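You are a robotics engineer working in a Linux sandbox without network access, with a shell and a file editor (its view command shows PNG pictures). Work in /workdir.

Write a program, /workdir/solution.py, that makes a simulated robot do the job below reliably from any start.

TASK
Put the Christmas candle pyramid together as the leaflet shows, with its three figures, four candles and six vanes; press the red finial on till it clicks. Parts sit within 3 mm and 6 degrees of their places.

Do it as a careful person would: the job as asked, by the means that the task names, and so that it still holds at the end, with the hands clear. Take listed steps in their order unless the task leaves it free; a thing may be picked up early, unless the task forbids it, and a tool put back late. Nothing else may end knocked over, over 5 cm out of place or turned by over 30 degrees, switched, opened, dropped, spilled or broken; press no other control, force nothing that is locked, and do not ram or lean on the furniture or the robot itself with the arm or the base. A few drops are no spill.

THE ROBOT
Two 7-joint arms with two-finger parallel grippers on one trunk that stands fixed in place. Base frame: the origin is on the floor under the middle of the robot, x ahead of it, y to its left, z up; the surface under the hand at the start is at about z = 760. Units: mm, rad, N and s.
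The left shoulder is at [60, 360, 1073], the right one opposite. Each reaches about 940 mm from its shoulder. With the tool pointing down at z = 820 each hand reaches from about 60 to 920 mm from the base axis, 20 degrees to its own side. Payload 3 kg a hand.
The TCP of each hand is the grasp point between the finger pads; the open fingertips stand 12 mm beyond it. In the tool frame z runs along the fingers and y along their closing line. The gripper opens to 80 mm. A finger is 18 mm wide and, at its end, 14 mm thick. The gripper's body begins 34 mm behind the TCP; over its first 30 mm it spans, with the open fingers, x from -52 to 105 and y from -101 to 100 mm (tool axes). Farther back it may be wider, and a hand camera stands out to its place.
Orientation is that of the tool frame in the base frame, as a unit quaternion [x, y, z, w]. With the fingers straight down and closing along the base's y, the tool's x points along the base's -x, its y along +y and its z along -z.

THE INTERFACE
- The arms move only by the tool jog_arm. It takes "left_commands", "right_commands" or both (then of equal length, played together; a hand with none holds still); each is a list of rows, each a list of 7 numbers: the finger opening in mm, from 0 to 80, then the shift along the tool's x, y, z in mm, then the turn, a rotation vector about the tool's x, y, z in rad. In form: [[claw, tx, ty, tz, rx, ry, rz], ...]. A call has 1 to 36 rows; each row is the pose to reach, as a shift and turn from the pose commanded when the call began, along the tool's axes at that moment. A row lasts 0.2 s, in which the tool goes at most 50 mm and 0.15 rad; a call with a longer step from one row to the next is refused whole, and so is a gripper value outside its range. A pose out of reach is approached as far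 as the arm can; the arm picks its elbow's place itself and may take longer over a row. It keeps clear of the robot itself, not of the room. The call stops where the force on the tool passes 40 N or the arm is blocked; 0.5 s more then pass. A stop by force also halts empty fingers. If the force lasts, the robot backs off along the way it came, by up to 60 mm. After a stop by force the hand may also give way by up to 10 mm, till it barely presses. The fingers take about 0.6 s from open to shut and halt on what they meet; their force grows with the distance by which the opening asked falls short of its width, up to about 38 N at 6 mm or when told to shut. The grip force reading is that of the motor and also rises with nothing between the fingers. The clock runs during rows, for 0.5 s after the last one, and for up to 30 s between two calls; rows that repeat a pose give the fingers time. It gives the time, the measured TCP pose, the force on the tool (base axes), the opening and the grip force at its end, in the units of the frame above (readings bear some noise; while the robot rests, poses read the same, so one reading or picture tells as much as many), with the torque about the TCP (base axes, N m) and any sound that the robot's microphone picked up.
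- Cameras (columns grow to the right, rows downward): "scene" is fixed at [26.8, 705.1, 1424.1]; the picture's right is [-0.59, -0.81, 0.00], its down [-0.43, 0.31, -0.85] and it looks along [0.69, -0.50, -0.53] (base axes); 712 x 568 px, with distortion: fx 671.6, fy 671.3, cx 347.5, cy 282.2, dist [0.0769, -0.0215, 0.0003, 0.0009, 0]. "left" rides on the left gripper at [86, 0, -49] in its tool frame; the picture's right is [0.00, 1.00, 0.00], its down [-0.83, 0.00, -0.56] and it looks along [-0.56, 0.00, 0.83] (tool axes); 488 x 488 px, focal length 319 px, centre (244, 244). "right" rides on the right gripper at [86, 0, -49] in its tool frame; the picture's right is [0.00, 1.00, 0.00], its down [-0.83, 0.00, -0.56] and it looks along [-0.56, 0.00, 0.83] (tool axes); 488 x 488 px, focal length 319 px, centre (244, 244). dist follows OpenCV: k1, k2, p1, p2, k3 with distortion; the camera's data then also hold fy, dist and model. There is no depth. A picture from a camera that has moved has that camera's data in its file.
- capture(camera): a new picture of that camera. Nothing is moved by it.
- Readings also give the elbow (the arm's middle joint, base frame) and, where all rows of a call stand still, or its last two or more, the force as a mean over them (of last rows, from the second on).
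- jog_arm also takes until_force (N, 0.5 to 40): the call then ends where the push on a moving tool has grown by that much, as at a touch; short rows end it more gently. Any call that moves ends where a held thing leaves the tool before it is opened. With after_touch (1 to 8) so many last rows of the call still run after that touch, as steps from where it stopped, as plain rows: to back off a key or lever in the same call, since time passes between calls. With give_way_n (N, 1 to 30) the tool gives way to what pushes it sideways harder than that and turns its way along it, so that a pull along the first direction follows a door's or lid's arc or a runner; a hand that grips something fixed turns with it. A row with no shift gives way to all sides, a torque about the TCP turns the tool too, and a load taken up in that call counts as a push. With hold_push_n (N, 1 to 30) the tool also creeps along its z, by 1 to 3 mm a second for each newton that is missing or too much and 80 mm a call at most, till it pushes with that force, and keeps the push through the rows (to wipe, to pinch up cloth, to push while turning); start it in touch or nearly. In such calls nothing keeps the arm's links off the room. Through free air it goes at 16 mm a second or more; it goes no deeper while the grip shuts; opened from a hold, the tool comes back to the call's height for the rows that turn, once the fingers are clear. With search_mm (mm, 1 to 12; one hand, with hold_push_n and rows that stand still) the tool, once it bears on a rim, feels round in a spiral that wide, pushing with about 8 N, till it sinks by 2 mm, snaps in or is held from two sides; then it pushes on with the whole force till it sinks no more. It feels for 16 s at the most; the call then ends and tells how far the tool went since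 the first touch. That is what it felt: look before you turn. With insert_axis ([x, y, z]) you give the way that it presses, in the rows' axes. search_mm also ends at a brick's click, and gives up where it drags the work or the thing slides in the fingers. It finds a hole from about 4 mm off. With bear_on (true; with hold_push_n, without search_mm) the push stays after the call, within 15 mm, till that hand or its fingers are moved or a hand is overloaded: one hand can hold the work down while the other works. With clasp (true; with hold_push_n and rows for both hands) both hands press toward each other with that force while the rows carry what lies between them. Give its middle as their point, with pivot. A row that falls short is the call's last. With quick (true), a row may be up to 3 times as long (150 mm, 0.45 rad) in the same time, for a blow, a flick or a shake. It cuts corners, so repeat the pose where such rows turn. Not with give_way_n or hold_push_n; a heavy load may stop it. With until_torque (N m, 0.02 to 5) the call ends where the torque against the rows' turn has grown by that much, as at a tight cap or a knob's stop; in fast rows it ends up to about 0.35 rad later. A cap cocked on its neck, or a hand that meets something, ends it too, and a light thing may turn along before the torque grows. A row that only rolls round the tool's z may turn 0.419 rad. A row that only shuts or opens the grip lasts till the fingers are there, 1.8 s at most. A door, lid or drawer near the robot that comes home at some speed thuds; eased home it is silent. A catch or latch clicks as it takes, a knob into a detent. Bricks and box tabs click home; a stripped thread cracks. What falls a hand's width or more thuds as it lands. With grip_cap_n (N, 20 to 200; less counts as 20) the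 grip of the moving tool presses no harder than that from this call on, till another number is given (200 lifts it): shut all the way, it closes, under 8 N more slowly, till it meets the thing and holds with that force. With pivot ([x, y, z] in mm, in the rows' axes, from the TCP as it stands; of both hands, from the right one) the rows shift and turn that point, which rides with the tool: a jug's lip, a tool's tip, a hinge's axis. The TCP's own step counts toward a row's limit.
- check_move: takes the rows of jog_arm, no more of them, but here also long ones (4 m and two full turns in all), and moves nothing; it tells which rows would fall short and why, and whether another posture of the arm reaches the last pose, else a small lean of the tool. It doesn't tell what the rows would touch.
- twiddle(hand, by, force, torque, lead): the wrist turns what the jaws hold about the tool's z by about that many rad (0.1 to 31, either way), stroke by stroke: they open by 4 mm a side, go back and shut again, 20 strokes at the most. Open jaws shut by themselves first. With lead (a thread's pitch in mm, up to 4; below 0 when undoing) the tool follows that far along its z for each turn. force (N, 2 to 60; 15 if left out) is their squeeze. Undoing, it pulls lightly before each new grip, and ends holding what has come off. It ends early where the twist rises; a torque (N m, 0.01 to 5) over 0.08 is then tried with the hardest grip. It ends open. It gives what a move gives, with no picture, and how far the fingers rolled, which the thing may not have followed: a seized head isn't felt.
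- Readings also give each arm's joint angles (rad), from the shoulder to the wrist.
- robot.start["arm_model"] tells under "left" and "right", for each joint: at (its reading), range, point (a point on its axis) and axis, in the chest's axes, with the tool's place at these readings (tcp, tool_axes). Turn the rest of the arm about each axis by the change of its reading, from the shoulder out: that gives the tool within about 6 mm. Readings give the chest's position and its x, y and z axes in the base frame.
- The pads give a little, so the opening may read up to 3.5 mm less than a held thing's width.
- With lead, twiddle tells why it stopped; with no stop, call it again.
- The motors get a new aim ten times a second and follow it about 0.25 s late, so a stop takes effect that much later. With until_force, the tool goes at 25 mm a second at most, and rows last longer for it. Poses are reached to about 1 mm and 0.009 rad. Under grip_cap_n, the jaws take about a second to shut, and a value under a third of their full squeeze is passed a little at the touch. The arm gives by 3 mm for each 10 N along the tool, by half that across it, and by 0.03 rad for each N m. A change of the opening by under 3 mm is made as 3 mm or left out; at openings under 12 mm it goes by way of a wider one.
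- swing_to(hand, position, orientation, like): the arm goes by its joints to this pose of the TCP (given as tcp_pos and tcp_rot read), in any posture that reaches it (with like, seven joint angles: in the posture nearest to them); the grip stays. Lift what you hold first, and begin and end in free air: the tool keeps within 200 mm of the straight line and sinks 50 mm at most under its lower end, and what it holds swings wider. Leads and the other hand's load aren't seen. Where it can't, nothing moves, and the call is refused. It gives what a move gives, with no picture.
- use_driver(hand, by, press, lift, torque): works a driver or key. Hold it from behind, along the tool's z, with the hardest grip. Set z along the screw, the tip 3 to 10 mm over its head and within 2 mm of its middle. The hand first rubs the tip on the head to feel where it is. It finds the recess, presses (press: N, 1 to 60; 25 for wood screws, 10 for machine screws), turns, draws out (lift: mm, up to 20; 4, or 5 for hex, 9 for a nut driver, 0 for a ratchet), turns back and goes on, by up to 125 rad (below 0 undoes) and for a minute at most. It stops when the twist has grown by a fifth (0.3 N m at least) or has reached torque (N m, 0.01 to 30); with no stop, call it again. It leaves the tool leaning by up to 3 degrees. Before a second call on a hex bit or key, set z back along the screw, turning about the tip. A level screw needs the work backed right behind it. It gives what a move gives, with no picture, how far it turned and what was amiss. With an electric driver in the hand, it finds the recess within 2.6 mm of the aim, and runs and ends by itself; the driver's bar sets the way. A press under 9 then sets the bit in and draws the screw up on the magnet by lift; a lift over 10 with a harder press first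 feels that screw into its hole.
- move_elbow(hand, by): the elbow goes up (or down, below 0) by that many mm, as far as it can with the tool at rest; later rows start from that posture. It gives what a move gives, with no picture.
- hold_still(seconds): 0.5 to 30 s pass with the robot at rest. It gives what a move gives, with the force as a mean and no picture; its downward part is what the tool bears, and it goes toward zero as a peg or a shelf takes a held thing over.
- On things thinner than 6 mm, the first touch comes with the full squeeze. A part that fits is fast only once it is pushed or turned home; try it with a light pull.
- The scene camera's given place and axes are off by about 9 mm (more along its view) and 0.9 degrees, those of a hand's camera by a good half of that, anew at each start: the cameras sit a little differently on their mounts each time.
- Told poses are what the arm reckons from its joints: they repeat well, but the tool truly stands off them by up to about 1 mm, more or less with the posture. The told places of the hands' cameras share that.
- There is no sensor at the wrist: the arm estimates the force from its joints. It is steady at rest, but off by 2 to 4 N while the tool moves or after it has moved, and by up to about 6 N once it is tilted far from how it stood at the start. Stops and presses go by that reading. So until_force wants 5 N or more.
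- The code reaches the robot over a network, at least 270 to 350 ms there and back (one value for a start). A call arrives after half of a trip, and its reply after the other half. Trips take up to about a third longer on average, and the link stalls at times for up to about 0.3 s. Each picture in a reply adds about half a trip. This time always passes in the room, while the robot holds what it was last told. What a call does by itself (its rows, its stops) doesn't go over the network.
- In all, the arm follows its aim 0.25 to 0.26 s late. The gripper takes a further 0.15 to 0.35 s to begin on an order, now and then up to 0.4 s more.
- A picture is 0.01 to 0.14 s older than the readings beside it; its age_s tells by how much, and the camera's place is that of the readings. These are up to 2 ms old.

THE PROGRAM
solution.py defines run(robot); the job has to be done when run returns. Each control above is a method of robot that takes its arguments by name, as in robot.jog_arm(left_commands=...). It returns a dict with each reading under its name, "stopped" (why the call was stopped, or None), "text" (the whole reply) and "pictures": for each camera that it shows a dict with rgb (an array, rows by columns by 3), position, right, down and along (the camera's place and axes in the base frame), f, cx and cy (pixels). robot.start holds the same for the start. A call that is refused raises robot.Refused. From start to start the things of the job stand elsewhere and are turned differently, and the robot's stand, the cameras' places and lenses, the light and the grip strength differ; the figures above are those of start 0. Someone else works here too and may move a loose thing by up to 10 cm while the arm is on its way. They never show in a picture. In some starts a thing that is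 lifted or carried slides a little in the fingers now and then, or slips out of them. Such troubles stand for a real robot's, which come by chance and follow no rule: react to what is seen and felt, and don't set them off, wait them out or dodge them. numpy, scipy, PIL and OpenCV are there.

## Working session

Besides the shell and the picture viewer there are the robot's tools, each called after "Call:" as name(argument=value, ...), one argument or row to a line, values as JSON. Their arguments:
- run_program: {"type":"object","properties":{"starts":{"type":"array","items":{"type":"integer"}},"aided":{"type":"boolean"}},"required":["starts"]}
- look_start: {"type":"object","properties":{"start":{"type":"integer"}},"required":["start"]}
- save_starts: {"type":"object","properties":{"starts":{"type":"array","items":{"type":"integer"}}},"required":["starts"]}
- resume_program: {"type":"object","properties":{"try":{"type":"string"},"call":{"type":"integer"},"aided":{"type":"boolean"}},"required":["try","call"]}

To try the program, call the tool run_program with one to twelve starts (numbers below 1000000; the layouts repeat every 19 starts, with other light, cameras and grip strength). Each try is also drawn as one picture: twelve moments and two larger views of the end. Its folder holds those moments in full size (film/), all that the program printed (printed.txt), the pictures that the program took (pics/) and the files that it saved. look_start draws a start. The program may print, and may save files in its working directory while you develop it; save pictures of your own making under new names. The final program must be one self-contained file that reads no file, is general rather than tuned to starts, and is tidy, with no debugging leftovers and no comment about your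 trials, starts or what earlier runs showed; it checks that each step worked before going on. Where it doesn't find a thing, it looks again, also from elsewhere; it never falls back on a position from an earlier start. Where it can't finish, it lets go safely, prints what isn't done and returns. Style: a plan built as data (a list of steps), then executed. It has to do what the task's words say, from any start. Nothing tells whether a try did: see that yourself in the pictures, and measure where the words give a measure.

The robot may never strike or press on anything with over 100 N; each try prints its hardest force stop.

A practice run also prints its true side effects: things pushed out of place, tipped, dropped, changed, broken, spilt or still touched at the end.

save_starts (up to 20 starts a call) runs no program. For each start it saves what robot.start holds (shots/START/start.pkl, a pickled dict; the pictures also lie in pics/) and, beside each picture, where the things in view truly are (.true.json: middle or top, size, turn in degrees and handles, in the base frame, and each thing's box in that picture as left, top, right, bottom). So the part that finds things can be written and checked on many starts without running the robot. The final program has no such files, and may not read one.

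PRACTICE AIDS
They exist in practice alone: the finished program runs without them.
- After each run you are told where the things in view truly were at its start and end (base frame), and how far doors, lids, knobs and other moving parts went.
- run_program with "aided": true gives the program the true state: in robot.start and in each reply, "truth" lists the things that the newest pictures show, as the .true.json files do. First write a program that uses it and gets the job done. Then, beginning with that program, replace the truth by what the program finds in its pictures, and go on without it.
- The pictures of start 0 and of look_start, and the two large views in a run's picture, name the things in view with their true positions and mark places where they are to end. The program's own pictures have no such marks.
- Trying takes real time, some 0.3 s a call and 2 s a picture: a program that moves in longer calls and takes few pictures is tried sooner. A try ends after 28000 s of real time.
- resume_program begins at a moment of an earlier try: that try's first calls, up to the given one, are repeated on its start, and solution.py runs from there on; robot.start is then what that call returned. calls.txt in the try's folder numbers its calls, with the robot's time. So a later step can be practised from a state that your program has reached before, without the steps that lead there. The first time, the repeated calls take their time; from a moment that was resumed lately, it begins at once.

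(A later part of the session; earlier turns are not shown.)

```bash
cd /workdir && cat src/e_arm.py src/f_room.py
```

```text
# ---------------------------------------------------------------- an arm: its joints, its hand and its camera

SHOULDER = np.array([60.0, -360.0, 1073.0])
LOWEST = np.array([-2.862, -1.728, -2.862, 0.105, -2.862, -0.576, -3.648])
HIGHEST = np.array([2.862, 1.728, 2.862, 3.037, 2.862, 3.124, 2.077])
STRETCHED = 719.0
DOWN = turn('y', 180)
CAMERA = shift(86, 0, -49) @ turn('y', -34.17) @ turn('z', 90)


def mirror(side):
    """The left arm is reckoned as the mirror image of the right one."""
    return np.array([1, -1 if side == 'left' else 1, 1, 1.0])


def links(side, joints):
    """The tool's pose at these joint angles, and balls round the arm (their centres and radii)."""
    q, flip = np.degrees(joints), mirror(side)
    elbow = shift(*SHOULDER) @ turn('z', q[0]) @ turn('y', q[1]) @ turn('z', q[2]) @ shift(82.5, 0, 316)
    wrist = elbow @ turn('y', q[3]) @ shift(-82.5, 0, 384) @ turn('z', q[4])
    flange = wrist @ turn('y', q[5]) @ shift(-88)
    balls = [(elbow, (0, -35, 0), 75), (elbow, (0, 35, 0), 75), (wrist, (0, 0, -290), 65), (wrist, (0, 0, -200), 70),
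             (wrist, (0, -55, -110), 55), (wrist, (0, 55, -110), 55), (wrist, (0, -65, 0), 62), (wrist, (0, 65, 0), 62),
             (wrist, (0, 0, 0), 62), (flange, (30, 0, 0), 55), (flange, (0, 0, -15), 55), (flange, (0, 0, 35), 50)]
    centres = np.array([apply(pose, point) for pose, point, _ in balls]) * flip[:3]
    return (flange @ shift(0, 0, 207) @ turn('z', q[6])) * np.outer(flip, flip), centres, np.array([b[2] for b in balls])


def postures(side, tools, near=None, samples=72):
    """For each tool pose the easiest joint angles, or those nearest to the given ones, and their cost (inf if none)."""
    tools = np.reshape(tools, (-1, 1, 4, 4)) * np.outer(mirror(side), mirror(side))
    rolls = np.linspace(LOWEST[6], HIGHEST[6], samples) if near is None else near[6] + np.linspace(-0.9, 0.9, 121)
    q7, branch = np.tile(rolls, 2), np.repeat([1.0, -1.0], len(rolls))

    def mix(angle, a, b):
        return np.cos(angle)[..., None] * a + np.sin(angle)[..., None] * b

    def dot(a, b):
        return (a * b).sum(-1)

    x7, y7, z6, tcp = (tools[..., :3, k] for k in range(4))
    x6, y6 = mix(q7, x7, -y7), mix(q7, y7, x7)
    wrist = tcp - 207 * z6 + 88 * x6 - SHOULDER
    span, upper, lower = np.linalg.norm(wrist, axis=-1), np.hypot(82.5, 316), np.hypot(82.5, 384)
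    with np.errstate(invalid='ignore', divide='ignore'):
        q4 = (np.arccos((span ** 2 - upper ** 2 - lower ** 2) / (2 * upper * lower))
              + np.arctan2(82.5, 316) + np.arctan2(82.5, 384))
        across, onward = -82.5 + 82.5 * np.cos(q4) - 316 * np.sin(q4), 384 + 82.5 * np.sin(q4) + 316 * np.cos(q4)
        a, b = dot(wrist, z6), -dot(wrist, x6)
        q6 = np.arctan2(b, a) + branch * np.arccos(onward / np.hypot(a, b))
        z4 = mix(q6, z6, -x6)
        x4 = (wrist - onward[..., None] * z4) / across[..., None]
        y4, x3, z3 = np.cross(z4, x4), mix(q4, x4, z4), mix(q4, z4, -x4)
        q1, q2 = np.arctan2(z3[..., 1], z3[..., 0]), np.arccos(np.clip(z3[..., 2], -1, 1))
        q3, back = np.arctan2(y4[..., 2], -x3[..., 2]), np.abs(q1) > np.pi / 2
        joints = np.stack([q1 - back * np.pi * np.sign(q1), np.where(back, -q2, q2), q3 - back * np.pi * np.sign(q3), q4,
                           np.arctan2(-dot(y6, x4), dot(y6, y4)), q6, q7 + 0 * q6], -1)
        spare = np.minimum(joints - LOWEST, HIGHEST - joints)
        elbow = SHOULDER + 316 * z3 + 82.5 * x3
        cost = ((0.12 / spare).sum(-1) + 12 / (STRETCHED - span) + 0.25 * joints[..., 2] ** 2
                + np.maximum(1150 - elbow[..., 2], 0) / 150 + np.maximum(elbow[..., 1] + 260, 0) / 80)
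        cost = np.where((spare > 0.1).all(-1) & (span < STRETCHED - 5), cost, np.inf)
    rank = cost if near is None else np.where(np.isfinite(cost), 30 * ((joints - near) ** 2).sum(-1) + cost, np.inf)
    rows, best = np.arange(len(cost)), rank.argmin(1)
    return joints[rows, best], cost[rows, best]


def finger():
    """A finger whose pad's face lies at y = 0; only the edges of its tip are matched with pictures."""
    tip = np.vstack([rectangle(17.7, 34.2, 3.9)[:14] + (0, -5.1), [(-8.85, -5.1), (8.85, -5.1)]])
    pad = prism(tip, -14.1, 0).at(turn('x', 90))
    shank = [(x, y, z) for x in (-10.5, 10.5) for y, z in ((5, -5), (15, -5), (10, -22), (26, -22), (10, -35), (26, -35))]
    return Shape([], pad.solids + [shank]), prism(tip, -9.2, 0).at(turn('x', 90))


FINGER, PAD = finger()
PALM = Shape([], loft([at_height(rectangle(*size, 9), z)
                       for size, z in (((62, 196), -100), ((47, 204), -72), ((40, 202), -34))]).solids)
FITTINGS = Shape([], (box(-52, -20, -15, 15, -82, -43) + box(-30, 30, -88, 88, -160, -100)
                      + box(-13, 13, -13, 13, -13, 13).at(shift(91, 0, -65) @ turn('y', -34))
                      + lathe([(45, -170), (45, -100)], 16)).solids
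                 + [[(x, y, z + dz) for x, z in ((20, -94), (88, -68)) for dz in (-5, 5) for y in (-5, 5)]])


def finger_poses(opening):
    return [turn('z', angle) @ shift(0, opening / 2) for angle in (0, 180)]


@functools.lru_cache(maxsize=None)
def hand_shape(opening):
    return FINGER.copies(finger_poses(opening)) + PALM + FITTINGS


@functools.lru_cache(maxsize=None)
def hand_points(opening, coarse=False):
    """Points over the hand, and the distance that each has to keep from things."""
    fingers = np.vstack([apply(pose, FINGER.skin(8 if coarse else 3.5)) for pose in finger_poses(opening)])
    palm = np.vstack([shape.skin(16 if coarse else 8) for shape in (PALM, FITTINGS)])
    return np.vstack([fingers, palm]), np.r_[np.where(fingers[:, 2] > -6, 0.6, 1.5), np.full(len(palm), 3.5)]


class Trouble(Exception):
    """A step did not go as it should."""


class Arm:
    """One arm. What it holds has it as its parent.

    told is the tool's pose as the arm reckons it, and aim what it was last asked for in that reckoning. The true
    pose differs by a lasting bias and by the error that pictures have shown since the last swing."""

    def __init__(self, robot, side):
        self.robot, self.side = robot, side
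        self.mount, self.bias, self.cast, self.opening, self.held = Guess(CAMERA), Guess(np.eye(4)), 0.0, 80.0, None
        self.note(robot.start, np.eye(4))
        self.aim, self.lag, self.offsets = self.told, np.eye(4), []

    @property
    def pose(self):
        return chained(self.chain)

    @property
    def error(self):
        return self.chain[0].pose @ inv(self.told)

    def reckoned(self, pose):
        return self.lag @ inv(self.error) @ pose @ inv(self.bias.pose)

    def note(self, reply, error):
        def read(name):
            return np.array(reply[f'{self.side}_{name}'], float)

        self.told = pose_of(Rotation.from_quat(read('tcp_rot')).as_matrix(), read('tcp_pos'))
        self.chain, self.reply = [Guess(error @ self.told), self.bias], reply
        self.joints, self.force, self.width = read('joint angles'), read('force'), float(read('grip_width'))

    def call(self, control, **arguments):
        try:
            return getattr(self.robot, control)(**arguments)
        except self.robot.Refused as refusal:
            raise Trouble(f'{control} was refused: {refusal}') from refusal

    def jog(self, aims, **options):
        """Runs through the aims, one a row; tells whether it was stopped on the way."""
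        for first in range(0, len(aims), 36):
            part = aims[first:first + 36]
            rows = [[float(self.opening)] + to_vector(inv(self.aim) @ aim).tolist() for aim in part]
            self.note(self.call('jog_arm', **{f'{self.side}_commands': rows}, **options), self.error)
            self.aim = part[-1]
            if self.reply['stopped'] or distance(self.aim, self.told) > 12:
                self.aim = self.told
                return True
        return False

    def go(self, poses, step=30.0, **options):
        """Goes straight from pose to pose, so far a row; tells whether it was stopped on the way."""
        aims = [self.aim]
        for pose in poses:
            start = aims[-1]
            whole = to_vector(inv(start) @ self.reckoned(pose))
            count = int(max(np.linalg.norm(whole[:3]) / step, np.linalg.norm(whole[3:]) / min(0.12, step / 100))) + 1
            aims += [start @ from_vector(whole * k / count) for k in range(1, count + 1)]
        return self.jog(aims[1:], **options)

    def line(self, *poses, careful=False):
        """Goes along a way on which it should meet nothing."""
        if self.go(poses, 5, until_force=14) if careful else self.go(poses, 16):
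            raise Trouble(f'the {self.side} hand was stopped: {self.reply["stopped"]}')

    def swing(self, joints, pose):
        tool, self.lag = pose @ inv(self.bias.pose), np.eye(4)
        self.note(self.call('swing_to', hand=self.side, position=tool[:3, 3].tolist(), like=joints.tolist(),
                            orientation=Rotation.from_matrix(tool[:3, :3]).as_quat().tolist()), np.eye(4))
        self.aim = tool if distance(tool, self.told) < 5 else self.told
        if self.aim is not tool or self.reply['stopped']:
            raise Trouble(f'the {self.side} arm did not arrive: {self.reply["stopped"]}')

    def set_opening(self, opening):
        if opening != self.opening:
            self.opening = opening
            self.jog([self.aim] * 2)

    def picture(self):
        """Takes a picture, which also tells the tool's pose more finely than the readings do."""
        data, error = self.call('capture', camera=self.side)['pictures'][self.side], self.error
        axes = Rotation.from_matrix(np.c_[data['right'], data['down'], data['along']]).as_matrix()
        camera = pose_of(axes, data['position'])
        self.offsets.append((inv(self.told @ CAMERA) @ camera)[2, 3])
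        self.told = camera @ inv(CAMERA @ shift(0, 0, np.mean(self.offsets[:8])))
        self.chain[0].pose = error @ self.told
        return Picture(data, self.chain + [self.mount], cast=self.cast)


# ---------------------------------------------------------------- getting about without touching anything

MARGIN = 22.0
TABLE_TOP = box(530, 1500, -900, 900, TABLE - 60, TABLE)
BEYOND = box(1040, 1500, -900, 900, TABLE, TABLE + 320)
UNSEEN = box(530, 1500, -900, 900, TABLE, TABLE + 100) + box(810, 1500, -900, 900, TABLE, TABLE + 230)
VIEW_GRID = np.array(list(itertools.product(range(0, 360, 15), (10, 22, 34, 46, 58, 72), (140, 175, 220, 280, 350, 450),
                                            (0, -35, 35, -75, 75, -125, 125, 180))), float)
VIEWS = np.array([turn('z', azimuth) @ turn('y', -elevation) @ shift(span) @ turn('y', -90) @ turn('z', roll - 90)
                  for azimuth, elevation, span, roll in VIEW_GRID])


@functools.lru_cache(maxsize=None)
def ball(radius):
    rings = [at_height(circle(radius * np.cos(angle), 10), radius * np.sin(angle)) for angle in np.linspace(-1.3, 1.3, 6)]
    return Shape([], [np.vstack(rings)])


def arm_bodies(side, joints, tool, opening):
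    """An arm as shapes and their poses."""
    _, centres, radii = links(side, joints)
    return [(hand_shape(round(opening)), tool)] + [(ball(radius), shift(*centre)) for centre, radius in zip(centres, radii)]


class Space:
    """Bodies to keep clear of, each a shape and its pose."""

    def __init__(self, bodies):
        self.bodies = [(shape._prepare(), pose) for shape, pose in bodies]
        corners = [apply(pose, shape.corners) for shape, pose in self.bodies]
        self.low, self.high = np.array([c.min(0) for c in corners]), np.array([c.max(0) for c in corners])
        self.backs = [inv(pose) for _, pose in self.bodies]

    def gap(self, points, keep=0.0, reach=MARGIN + 8):
        """The least room between the bodies and balls of radius keep round the points, up to the reach."""
        bound = reach + np.max(keep)
        near = ((self.low < points.max(0) + bound) & (self.high > points.min(0) - bound)).all(1)
        return min([reach] + [(self.bodies[k][0].gap(apply(self.backs[k], points), bound) - keep).min()
                              for k in np.flatnonzero(near)])

    def hand_gap(self, tool, opening, coarse=False, reach=MARGIN + 8):
        points, keep = hand_points(round(opening), coarse)
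        return self.gap(apply(tool, points), keep, reach)

    def arm_gap(self, side, joints):
        return self.gap(*links(side, joints)[1:])

    def lets_pass(self, side, joints, opening, load=None, margin=MARGIN):
        """Is the arm in free air, with the points of its load in the tool's frame?"""
        tool, centres, radii = links(side, joints)
        return (self.gap(centres, radii, margin) > margin / 2 and self.hand_gap(tool, opening, True, margin) >= margin
                and (load is None or self.gap(apply(tool, load), 0.0, margin) >= margin))

    def hides(self, eye, points):
        hidden = np.zeros(len(points), bool)
        for (shape, _), back in zip(self.bodies, self.backs):
            hidden |= shape.hides(apply(back, eye), apply(back, points), 0.0)
        return hidden


def way_out(space, side, tool, joints, opening, load=None, least=0.0):
    """The end of a straight way from a tight place into free air, as the tool's pose and the joint angles."""
    back = unit((SHOULDER * mirror(side)[:3] - tool[:3, 3]) * (1, 1, 0))
    headings = [-tool[:3, 2], UP, unit(UP + back), back, unit(UP - tool[:3, 2])]
    for heading in headings if load is None else [UP] + headings[2:] + headings[:1]:
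        gone = 0.0
        while gone < 200:
            pose = shift(*gone * heading) @ tool
            gap = min(space.hand_gap(pose, opening), MARGIN + 8 if load is None else space.gap(apply(pose, load)))
            if gap < 0 < gone:
                break
            if gap > MARGIN + 4 and gone >= least:
                (after,), (cost,) = postures(side, pose, joints)
                if cost == np.inf or np.abs(after - joints).max() > 0.8:
                    break
                if space.lets_pass(side, after, opening, load):
                    return pose, after
            gone += np.clip(gap, 4, 12)
    return None


def route(space, side, start, goal, opening, load, margin):
    """Joint angles to swing through, in free air all the way; None if there are none."""

    def clear(a, b):
        ends = [links(side, q)[0][:3, 3] for q in (a, b)]
        count = int(np.abs(b - a) @ (30, 30, 20, 20, 10, 12, 5)) + 2
        for share in sorted(np.linspace(0, 1, count + 1)[1:-1], key=lambda share: (share * 7.3) % 1):
            joints = a + share * (b - a)
            tcp = links(side, joints)[0][:3, 3]
            if (tcp[2] < min(ends[0][2], ends[1][2]) - 40 or np.linalg.norm(tcp - np.dot((1 - share, share), ends)) > 180
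                    or not space.lets_pass(side, joints, opening, load, margin)):
                return False
        return True

    nodes = [start, goal]
    for joints in (start, goal, (start + goal) / 2):
        moves = [shift(-back, 0, up) for back, up in ((0, 70), (70, 0), (70, 110), (160, 40), (150, 190))]
        found, costs = postures(side, np.array(moves) @ links(side, joints)[0], joints)
        nodes += list(found[costs < np.inf])
    nodes += list(postures(side, [shift(x, y * mirror(side)[1], z) @ DOWN for x, y, z in (
        (560, -380, 1100), (560, -100, 1120), (420, -250, 1050))])[0])
    nodes = nodes[:2] + [joints for joints in nodes[2:] if space.lets_pass(side, joints, opening, load)]
    queue, reached = [(0.0, 0.0, (0,))], set()
    while queue:
        _, spent, path = heapq.heappop(queue)
        if path[-1] in reached or len(path) > 1 and not clear(nodes[path[-2]], nodes[path[-1]]):
            continue
        if path[-1] == 1:
            return [nodes[k] for k in path[1:]]
        reached.add(path[-1])
        for k in set(range(len(nodes))) - reached:
            cost = spent + 1 + np.linalg.norm(nodes[k] - nodes[path[-1]])
            heapq.heappush(queue, (cost + (k != 1) + np.linalg.norm(nodes[k] - goal), cost, path + (k,)))
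    return None


class Bench:
    """The two arms and the things that they know of."""

    def __init__(self, robot):
        self.arms = [Arm(robot, 'left'), Arm(robot, 'right')]
        self.things, self.fixed = [], [TABLE_TOP, BEYOND, UNSEEN]

    def other(self, arm):
        return self.arms[arm is self.arms[0]]

    def all_of(self, kind):
        return [thing for thing in self.things if thing.kind is kind]

    def bodies(self, but=()):
        """What stands on the table, as shapes and their poses."""
        return [(shape, np.eye(4)) for shape in self.fixed] + [
            (thing.shape, thing.pose) for thing in self.things if thing.parent not in self.arms and thing not in but]

    def space(self, arm, but=()):
        """All that is in an arm's way, the other arm and its load included."""
        other = self.other(arm)
        load = [(other.held.shape, other.held.pose)] if other.held and other.held not in but else []
        return Space(self.bodies(but) + load + arm_bodies(other.side, other.joints, other.pose, other.width))

    def load(self, arm):
        return arm.held and apply(inv(arm.pose) @ arm.held.pose, arm.held.shape.skin(6))

    def clear_off(self, arm):
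        """Brings a hand that is close to something into free air."""
        space, load = self.space(arm), self.load(arm)
        if not space.lets_pass(arm.side, arm.joints, arm.width, load, MARGIN - 6):
            way = way_out(space, arm.side, arm.pose, arm.joints, arm.width, load)
            arm.line(way[0] if way else shift(*-15 * arm.pose[:3, 2] + 25 * UP) @ arm.pose, careful=True)

    def park(self, arm):
        tool = shift(500, -440 * mirror(arm.side)[1], 1080) @ DOWN
        if distance(tool, arm.pose) > 20:
            self.travel(arm, tool, postures(arm.side, tool)[0][0], insist=False)

    def travel(self, arm, tool, joints, insist=True):
        """Swings to a pose in free air; if it insists, the other arm makes room where that is needed."""
        self.clear_off(arm)
        space, load = self.space(arm), self.load(arm)
        path = space.lets_pass(arm.side, joints, arm.width, load, MARGIN - 4) and route(
            space, arm.side, arm.joints, joints, arm.width, load, MARGIN - 6)
        if path:
            for via in path[:-1]:
                arm.swing(via, links(arm.side, via)[0])
            arm.swing(joints, tool)
        elif insist:
            self.park(self.other(arm))
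            self.travel(arm, tool, joints, insist=False)
        else:
            raise Trouble(f'the {arm.side} arm has no free way')

    def look(self, arm):
        """Takes a picture and notes what is in it."""
        picture, other = arm.picture(), self.other(arm)
        picture.hands = [(FINGER, each.chain + [Guess(pose)]) for each in self.arms for pose in finger_poses(each.width)]
        picture.hands += [(PALM, arm.chain), (PALM, other.chain), (FITTINGS, other.chain)] + [
            (shape, [Guess(pose)]) for shape, pose in arm_bodies(other.side, other.joints, other.pose, other.width)[1:]
            if picture.inside(picture.project(pose[:3, 3]), -150)]
        picture.covers = [(thing.shape, thing.chain) for thing in self.things]
        return picture

    def watch(self, arm, points, span, earlier=(), keep_off=(), but=(), elevation=45.0):
        """Brings a camera to where it sees the points well, from about so far and from another side than earlier ones.

        It stays clear of the bodies in keep_off as well; the things in but don't count as being in its sight's way."""
        points = np.reshape(points, (-1, 3))
        target = points.mean(0)
        cameras = np.r_[[arm.pose @ arm.mount.pose], shift(*target) @ VIEWS]
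        rays = cameras[:, :3, 3] - target
        spans, rays = np.linalg.norm(rays, axis=1), unit(rays)
        dislike = (3 * np.abs(np.log(spans / span)) + np.abs(np.degrees(np.arcsin(rays[:, 2])) - elevation) / 40
                   + np.maximum(0, 0.93 + (rays * cameras[:, :3, 2]).sum(1)) * 40
                   + sum(2.5 * (rays @ unit(picture.pose[:3, 3] - target)) ** 4 for picture in earlier))
        near = np.linalg.norm(cameras[:, :3, 3] - SHOULDER * mirror(arm.side)[:3], axis=1) < 880
        order = np.argsort(np.where(near, dislike, np.inf))[:2000]
        tools = cameras[order] @ inv(arm.mount.pose)
        joints, effort = postures(arm.side, tools, samples=36)
        joints[order == 0], effort[order == 0] = arm.joints, 0.0
        costs = dislike[order] + 0.5 * effort + 0.12 * np.linalg.norm(joints - arm.joints, axis=1)
        space, sight = Space(self.space(arm).bodies + list(keep_off)), Space(self.space(arm, but).bodies[len(self.fixed):])
        found = []
        for k in np.argsort(costs)[:400]:
            if costs[k] == np.inf or len(found) > 3 and costs[k] > min(found)[0]:
                break
            if space.lets_pass(arm.side, joints[k], arm.width, self.load(arm)):
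                found.append((costs[k] + 5 * sight.hides(cameras[order[k], :3, 3], points).mean(), k))
        for _, k in sorted(found)[:5]:
            if order[k] == 0:
                return
            if route(self.space(arm), arm.side, arm.joints, joints[k], arm.width, self.load(arm), MARGIN - 6):
                return self.travel(arm, tools[k], joints[k], insist=False)
        raise Trouble(f'the {arm.side} camera finds no place to look from')

    def look_round(self, arm, points, span, count, but=(), elevation=50.0):
        pictures = []
        for _ in range(count):
            self.watch(arm, points, span, pictures, but=but, elevation=elevation)
            pictures.append(self.look(arm))
        return pictures
```

```bash
cd /workdir && cat src/g_survey.py src/z_dev.py f4.py devlib.py; ls runs runs/006_start0/pics
```

```text
# ---------------------------------------------------------------- calibrating the cameras and surveying the table

NEAR, FAR = 535, 1030
LEFT_KIT = [(MAT, 1), (PIN_RACK, 1), (TURNTABLE, 1), (CANDLE, 4), (PILLAR, 2), (SPINDLE, 1), (SPRUCE, 2), (BEAR, 1)]
LEFT_SPOTS = [(620, 100, 0), (650, 260, 0), (650, 420, 0), (760, 460, 0), (850, 400, 90), (850, 380, 90), (850, 250, 40)]
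RIGHT_SPOTS = [(620, -100, 0), (650, -260, 0), (650, -420, 0), (760, -470, 0), (880, -400, 0), (880, -230, 0),
               (760, -300, 0), (760, -200, 0)]
RIGHT_KIT = [(MAT, 1), (VANE_RACK, 1), (HUB, 1), (BEAM, 1), (VANE, 6), (FINIAL, 1)]


def own_pads(pictures):
    return [(picture, PAD, chain) for picture in pictures for shape, chain in picture.hands
            if shape is FINGER and chain[0] is picture.chain[0]]


def calibrate_on_pads(arm, pictures):
    """Finds the camera's place on the hand, and its colour cast, from the open fingers in its pictures."""
    offsets = np.mgrid[-15:15.1:0.8, -15:15.1:0.8, -27:27.1:1.5].reshape(3, -1).T.astype(np.float32)
    arm.mount.pose, scores = CAMERA, 0
    for picture, shape, chain in own_pads(pictures):
        points, _, normals = visible_edges(picture, shape, chain, 60)
        slopes = np.dstack(np.gradient(np.log(cv2.GaussianBlur(picture.rgb.mean(2), (0, 0), 1.0) + 30))[::-1])
        seen = apply(inv(picture.pose) @ chained(chain), points).astype(np.float32)
        found = [picture.sample(picture.pixels(seen - part[:, None]), slopes) for part in np.array_split(offsets, 4)]
        scores = scores + np.minimum(np.abs((np.vstack(found) * normals).sum(-1)), 0.1).mean(1)
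    arm.mount.pose = CAMERA @ shift(*offsets[scores.argmax()])
    shanks = [apply(pose, (x, 7, z)) for pose in finger_poses(arm.width) for x in (-5, -2, 2, 5) for z in (-10, -12)]
    colours = np.vstack([picture.sample(picture.project(apply(chained(picture.chain[:-1]), shanks))[None])[0]
                         for picture in pictures])
    arm.cast = (np.median(log_colours(colours), axis=0) - (-0.065, 0.075, 0)) * (1, 1, 0)
    for picture in pictures:
        picture.cast = arm.cast


def calibrate_on_base(arm, base, pictures, slack):
    """Refines the camera's place and axes so that all its views of the base agree; gives the share that matches."""
    for count in range(1, len(pictures) + 1):
        arm.mount.trust((1.5, 0.7))
        arm.bias.trust((1.5, 0.01))
        base.play.trust(slack)
        for picture in pictures:
            picture.chain[0].trust((0.4, 0.03))
        shares, _ = fit([(picture, base.shape, base.chain) for picture in pictures[:count]] + own_pads(pictures[:2]),
                        (10, 8, 6, 4, 3, 2, 1.5))
    for guess in [arm.mount, arm.bias, base.play] + [picture.chain[0] for picture in pictures]:
        guess.trust(None)
    return shares[:len(pictures)].min()


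def levelled(pose):
    return shift(*pose[:2, 3], TABLE) @ turn('z', yaw_of(pose))


def square_round(middle, half):
    return np.add(middle, at_height(rectangle(2 * half, 2 * half), 0))


def take_in(bench, pictures, things):
    """Adds things to the bench, and to what the pictures show."""
    bench.things += things
    for picture in pictures:
        picture.covers = picture.covers + [(thing.shape, thing.chain) for thing in things]


def find_base(bench):
    """Finds the base and calibrates both cameras on it; gives the pictures that this took."""
    left, right = bench.arms
    pictures = []
    for arm in (right, left):
        first = bench.look(arm)
        bench.park(arm)
        calibrate_on_pads(arm, [first, bench.look(arm)])
    for y in (50, 300, -150):
        pictures += bench.look_round(left, square_round((780, y, TABLE), 100), 450, 1)
        for base in candidates(BASE, pictures, [], (NEAR, -600), (FAR, 600))[:1]:
            if base.score > 0.3:
                base.put(None, levelled(base.pose))
                views = bench.look_round(left, square_round(base.middle, 80), 280, 4)
                if calibrate_on_base(left, base, views, (10, 10, 0.05, 0.01, 0.01, 5)) > 0.4:
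                    bench.park(left)
                    more = bench.look_round(right, square_round(base.middle, 80), 280, 4)
                    if calibrate_on_base(right, base, more, (0.5, 0.5, 0.05, 0.01, 0.01, 0.1)) < 0.4:
                        raise Trouble('the right camera could not be calibrated')
                    base.put(None, min((base.pose @ spin for spin in BASE.spins), key=lambda pose: -pose[0, 1]),
                             slack=(0.2, 0.2, 0.02, 0.01, 0.01, 0.05))
                    take_in(bench, pictures + views + more, [base])
                    return pictures + views + more
    raise Trouble('the base was not found')


def survey(bench):
    """Finds all the parts and what holds them."""
    pictures = find_base(bench)
    y = bench.all_of(BASE)[0].middle[1]
    for arm, spots in zip(bench.arms[::-1], (RIGHT_SPOTS, LEFT_SPOTS)):
        for x, aside, height in spots:
            points = square_round((x, y + aside, TABLE + height), 80)
            bench.watch(arm, points, 300, [picture for picture in pictures if picture.shows(points.mean(0), 450)][-4:],
                        elevation=55 - height / 4)
            pictures.append(bench.look(arm))
        bench.park(arm)
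    bench.fixed.remove(UNSEEN)


# ================================================================ development only
import io, os, pickle, time
np.set_printoptions(precision=2, suppress=True, linewidth=170)
KINDS = {k.name: k for k in list(globals().values()) if isinstance(k, Kind)}
NAMED = {n: globals()[n] for n in ('TABLE_TOP', 'BEYOND', 'UNSEEN', 'PAD', 'FINGER', 'PALM', 'FITTINGS')}


class Proxy:
    def __init__(self, robot, calls=0):
        self.__dict__.update(robot_=robot, calls=calls, start=robot.start, Refused=robot.Refused, last=robot.start)

    def __getattr__(self, name):
        def call(**kw):
            self.calls += 1
            reply = getattr(self.robot_, name)(**kw)
            if 'time' in reply: self.last = reply
            return reply
        return call


class Saver(pickle.Pickler):
    def persistent_id(self, o):
        if isinstance(o, Kind): return ('kind', o.name)
        if isinstance(o, Proxy) or type(o).__name__ == 'Fake': return ('robot', 0)
        if isinstance(o, Shape):
            for n, s in NAMED.items():
                if s is o: return ('named', n)
            for k in KINDS.values():
                if k.shape is o: return ('shape', k.name)


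class Loader(pickle.Unpickler):
    def persistent_load(self, p):
        return {'kind': lambda: KINDS[p[1]], 'robot': lambda: self.robot, 'named': lambda: NAMED[p[1]],
                'shape': lambda: KINDS[p[1]].shape._prepare()}[p[0]]()

    def find_class(self, module, name):
        return globals()[name] if name in globals() and isinstance(globals()[name], type) and 'numpy' not in module else super().find_class(module, name)


def save(obj, name):
    import sys, types
    mod = sys.modules.setdefault(__name__, types.ModuleType(__name__))
    for n, v in list(globals().items()):
        if isinstance(v, type) and getattr(v, '__module__', None) == __name__: setattr(mod, n, v)
    with open(name, 'wb') as f: Saver(f).dump(obj)


def restore(name, robot=None):
    with open(name, 'rb') as f:
        loader = Loader(f); loader.robot = robot
        return loader.load()


def pp(T): return '%s yaw %.1f tilt %.1f' % (T[:3, 3], yaw_of(T), tilt_of(T))


def overlay(p, items, size=488, full=True, pad=14):
    pts = [visible_edges(p, s, c, 900)[1] for s, c in items]
    P = np.vstack(pts + [np.zeros((0, 2))])
    if full or not len(pts[0]): lo = np.zeros(2); w = p.size.max()
    else: Q = pts[0]; w = max((Q.max(0) - Q.min(0)).max() + 2 * pad, 150); lo = (Q.max(0) + Q.min(0)) / 2 - w / 2
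    s = size / w
    im = cv2.warpAffine(np.ascontiguousarray(p.rgb.astype('u1')[..., ::-1]), np.array([[s, 0, -lo[0] * s], [0, s, -lo[1] * s]]), (size, size), flags=cv2.INTER_CUBIC)
    im = (255 * (im / 255.) ** 0.8).astype('u1')
    for q in (P - lo) * s: cv2.circle(im, tuple(int(round(v * 8)) for v in q), 6 if s > 2 else 2, (0, 255, 0), -1, cv2.LINE_AA, 3)
    return im


def sheet(ims, cols, name):
    ims = ims + [ims[0] * 0] * (-len(ims) % cols)
    cv2.imwrite(name, np.vstack([np.hstack(ims[i:i + cols]) for i in range(0, len(ims), cols)]))


HANDS = False
def run(robot):
    robot = Proxy(robot); bench = Bench(robot); taken = []
    look = Bench.look
    def logged(self, arm):
        p = look(self, arm); taken.append(p); return p
    Bench.look = logged
    t = time.time()
    try:
        survey(bench)
        if HANDS:
            for A, B in (bench.arms, bench.arms[::-1]):
                sg = 1 if A.side == 'left' else -1
                T = shift(600, sg * 120, 1000) @ DOWN
                bench.travel(A, T, postures(A.side, T)[0][0])
                C = shift(560, sg * -160, 1040) @ turn('z', -90 * sg) @ turn('y', -90) @ turn('z', -90) @ inv(CAMERA)
                q, c = postures(B.side, C)
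                if c[0] < np.inf: bench.travel(B, C, q[0]); bench.look(B)
                else: print('no side view')
                bench.park(B)
    finally:
        print('calls', robot.calls, 'sim', robot.last['time'], 'real', time.time() - t, 'cpu', time.process_time())
        for arm in bench.arms: print(arm.side, to_vector(inv(CAMERA) @ arm.mount.pose) * [1, 1, 1, 57.3, 57.3, 57.3], arm.cast)
        for thing in bench.things[:1]: print(thing.kind.name, thing.middle, 'yaw %.0f tilt %.0f' % (yaw_of(thing.pose), tilt_of(thing.pose)))
        sheet([overlay(p, [(t.shape, t.chain) for t in bench.things], 330) for p in taken[4:]], 6, 'survey.png')
        for p in taken: p.rgb = p.rgb.astype('f2')
        save((bench, taken), 'survey.pkl')
from devlib import *
NAMES={'turntable':'pyramid turntable','spindle':'pyramid spindle','bear':'little bear','spruce':'little spruce','pillar':'turned pillar','beam':'cross beam','candle':'pyramid candle','hub':'rotor hub','vane':'rotor vane'}
def prepare(run):
    bench,taken=survey_of(run); base=bench.things[0]; P=taken[4:28]
    if run.endswith('23'):
        base.put(None,levelled(base.pose))
        for p in P: p.covers=[]
    for arm in bench.arms:
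        Q=[p for p in taken if p.chain[2] is arm.mount]; V=Q[3:7] if arm.side=='left' else Q[2:6]
        if arm.mount.pose[0,3]>91 or run.endswith('23'):
            for p in V: p.chain[0].pose=p.chain[0].prior
            for _ in range(2): calibrate_on_base(arm,base,V,(1,1,.05,.01,.01,.5))
    for p in P: p.covers=[(base.shape,base.chain)]
    return bench,P
if __name__=='__main__':
  only=[a for a in sys.argv[1:] if not a.isdigit()]
  for s in [int(a) for a in sys.argv[1:] if a.isdigit()]:
    run=glob.glob(f'runs/01[23]_start{s}')[0][5:]; bench,P=prepare(run); y=bench.things[0].middle[1]; T=truth(s); line='%d: '%s
    for kit,low,high in (([(LEAFLET,1)],(850,y-300),(1200,y+300)),(RIGHT_KIT,(NEAR,y-600),(FAR,y+150)),(LEFT_KIT,(NEAR,y-100),(FAR,y+600))):
        for kind,count in kit:
            if only and kind.name not in only: continue
            t=time.time(); sure,doubtful=find(kind,P,bench.things,low,high,count); take_in(bench,P,sure)
            C=np.array([x['centre'] for x in T if x['name']==NAMES.get(kind.name)])
            def e(t): return '%.2f'%t.score+('/%.0f'%min(99,np.linalg.norm(C-t.middle,axis=1).min()) if len(C) and kind is not VANE else '')
            line+='%s(%.0fs) %s%s%s; '%(kind.name,time.time()-t,' '.join(map(e,sure)),' MISSING'*(len(sure)<count),' [%s]'%e(doubtful[0]) if doubtful else '')
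    print(line,flush=True)
    if not only: bench.fixed=[TABLE_TOP,BEYOND]; save(bench,f'tmp/bench{s}.pkl')
    sheet([overlay(p,[(t.shape,t.chain) for t in bench.things],330) for p in P],6,f'tmp/s{s}.png')
from solution import *
import json,glob,sys
def survey_of(run):
    bench,taken=restore(f'runs/{run}/survey.pkl')
    for p in taken: p.rgb=p.rgb.astype('f4')
    return bench,taken
def truth(s):
    d={}
    for f in glob.glob(f'shots/{s%19}/pics/*.true.json'):
        for t in json.load(open(f))['things']: d[(t['name'],tuple(t['centre']))]=t
    return list(d.values())
def wire(shape):
    E=[]
    for s in shape.solids:
        h=ConvexHull(s)
        for i,nb in enumerate(h.neighbors):
            for j in nb:
                if j>i and h.equations[i,:3]@h.equations[j,:3]<.9999:
                    a,b=[v for v in h.simplices[i] if v in h.simplices[j]]; E.append(np.r_[s[a],s[b],h.equations[i,:3],h.equations[j,:3],0])
    return Shape(E)
runs:
002_start1
003_start0
004_start0
005_start0
006_start0
007_start0
008_start0
009_start11
009_start13
009_start15
009_start2
009_start5
009_start6
010_start0
011_start13
012_start23
013_start20
013_start22
013_start25
013_start27
013_start34
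013_start37
014_start13

runs/006_start0/pics:
000_left.json
000_left.png
000_right.json
000_right.png
000_scene.json
000_scene.png
008_left.json
008_left.png
010_left.json
010_left.png
013_left.json
013_left.png
015_left.json
015_left.png
017_left.json
017_left.png
020_left.json
020_left.png
022_left.json
022_left.png
024_left.json
024_left.png
027_left.json
027_left.png
029_left.json
029_left.png
031_left.json
031_left.png
034_left.json
034_left.png
```

View /workdir/start0/pics/000_scene.png

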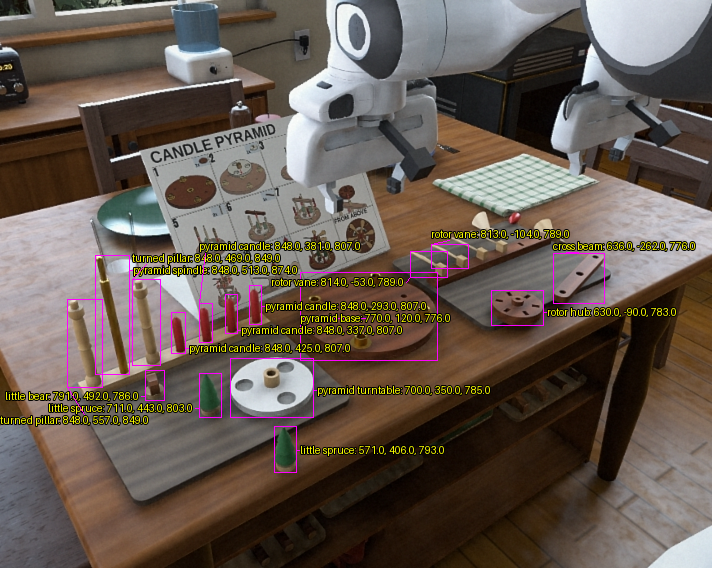

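```bash
cd /workdir && cat tools_montage.py && python tools_montage.py 2>&1 | head -3; python - <<'E'
import cv2,numpy as np
ims=[cv2.imread(f'runs/006_start0/pics/{n:03d}_left.png') for n in (8,10,13,15,17,20,22,24,27,29,31,34)]
cv2.imwrite('tmp/a.png',np.vstack([np.hstack(ims[i:i+4]) for i in (0,4,8)]))
E
cat shots/0/pics/*scene*.true.json | head -c 3500
```

```text
import sys, cv2, numpy as np
def montage(files, cols, out, scale=1.0, labels=None):
    ims=[cv2.imread(f) if isinstance(f,str) else f for f in files]
    ims=[cv2.resize(i,None,fx=scale,fy=scale,interpolation=cv2.INTER_AREA if scale<1 else cv2.INTER_CUBIC) for i in ims]
    h=max(i.shape[0] for i in ims); w=max(i.shape[1] for i in ims)
    rows=(len(ims)+cols-1)//cols
    M=np.zeros((rows*h,cols*w,3),np.uint8)
    for k,i in enumerate(ims):
        i=i.copy()
        if labels: cv2.putText(i,str(labels[k]),(5,20),cv2.FONT_HERSHEY_SIMPLEX,0.6,(0,255,255),2)
        M[(k//cols)*h:(k//cols)*h+i.shape[0],(k%cols)*w:(k%cols)*w+i.shape[1]]=i
    cv2.imwrite(out,M)
if __name__=='__main__':
    out=sys.argv[1]; cols=int(sys.argv[2]); sc=float(sys.argv[3])
    montage(sys.argv[4:],cols,out,sc,[f.split('/')[-1][:-4] for f in sys.argv[4:]])
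Traceback (most recent call last):
  File "/workdir/tools_montage.py", line 14, in <module>
    out=sys.argv[1]; cols=int(sys.argv[2]); sc=float(sys.argv[3])
{"time_s": 0.0, "things": [{"name": "pyramid base", "centre": [770.0, 120.0, 776.0], "size": [230.0, 230.0, 33.0], "yaw": -90.0, "tilt": 0, "foot_top_z": [760.0, 793.0], "box": [300, 272, 437, 360]}, {"name": "pyramid turntable", "centre": [700.0, 350.0, 785.0], "size": [120.0, 120.0, 30.0], "yaw": -90.0, "tilt": 0, "foot_top_z": [770.0, 800.0], "box": [230, 358, 313, 417]}, {"name": "pyramid spindle", "centre": [848.0, 513.0, 874.0], "size": [12.0, 12.0, 208.0], "yaw": -90.0, "tilt": 0, "foot_top_z": [770.0, 978.0], "box": [95, 255, 129, 374]}, {"name": "little bear", "centre": [791.0, 492.0, 786.0], "size": [34.0, 26.0, 33.0], "yaw": -11.0, "tilt": 0, "foot_top_z": [770.0, 803.0], "box": [145, 370, 164, 400]}, {"name": "little spruce", "centre": [571.0, 406.0, 793.0], "size": [27.0, 27.0, 66.0], "yaw": -41.0, "tilt": 0, "foot_top_z": [760.0, 826.0], "box": [274, 426, 296, 472]}, {"name": "little spruce", "centre": [711.0, 443.0, 803.0], "size": [27.0, 27.0, 66.0], "yaw": -23.0, "tilt": 0, "foot_top_z": [770.0, 836.0], "box": [199, 373, 221, 417]}, {"name": "turned pillar", "centre": [848.0, 557.0, 849.0], "size": [20.0, 20.0, 152.0], "yaw": -90.0, "tilt": 0, "foot_top_z": [773.0, 925.0], "box": [67, 299, 102, 387]}, {"name": "turned pillar", "centre": [848.0, 469.0, 849.0], "size": [20.0, 20.0, 152.0], "yaw": -90.0, "tilt": 0, "foot_top_z": [773.0, 925.0], "box": [132, 279, 160, 365]}, {"name": "cross beam", "centre": [636.0, -262.0, 776.0], "size": [188.0, 28.0, 12.0], "yaw": 107.0, "tilt": 0, "foot_top_z": [770.0, 782.0], "box": [553, 253, 604, 303]}, {"name": "pyramid candle", "centre": [848.0, 425.0, 807.0], "size":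 [14.0, 14.0, 75.0], "yaw": -90.0, "tilt": 0, "foot_top_z": [770.0, 845.0], "box": [171, 312, 185, 353]}, {"name": "pyramid candle", "centre": [848.0, 381.0, 807.0], "size": [14.0, 14.0, 75.0], "yaw": -90.0, "tilt": 0, "foot_top_z": [770.0, 845.0], "box": [199, 303, 212, 342]}, {"name": "pyramid candle", "centre": [848.0, 337.0, 807.0], "size": [14.0, 14.0, 75.0], "yaw": -90.0, "tilt": 0, "foot_top_z": [770.0, 845.0], "box": [225, 294, 237, 333]}, {"name": "pyramid candle", "centre": [848.0, 293.0, 807.0], "size": [14.0, 14.0, 75.0], "yaw": -90.0, "tilt": 0, "foot_top_z": [770.0, 845.0], "box": [249, 285, 261, 324]}, {"name": "rotor hub", "centre": [630.0, -90.0, 783.0], "size": [84.0, 84.0, 26.0], "yaw": -82.0, "tilt": 0, "foot_top_z": [770.0, 796.0], "box": [491, 290, 543, 325]}, {"name": "rotor vane", "centre": [814.0, -53.0, 789.0], "size": [89.0, 33.0, 35.0], "yaw": -2.0, "tilt": 2, "foot_top_z": [769.0, 808.0], "box": [410, 251, 447, 277]}, {"name": "rotor vane", "centre": [813.0, -104.0, 789.0], "size": [89.0, 33.0, 35.0], "yaw": -2.0, "tilt": 2, "foot_top_z": [769.0, 808.0], "box": [431, 244, 468, 268]}]}
```

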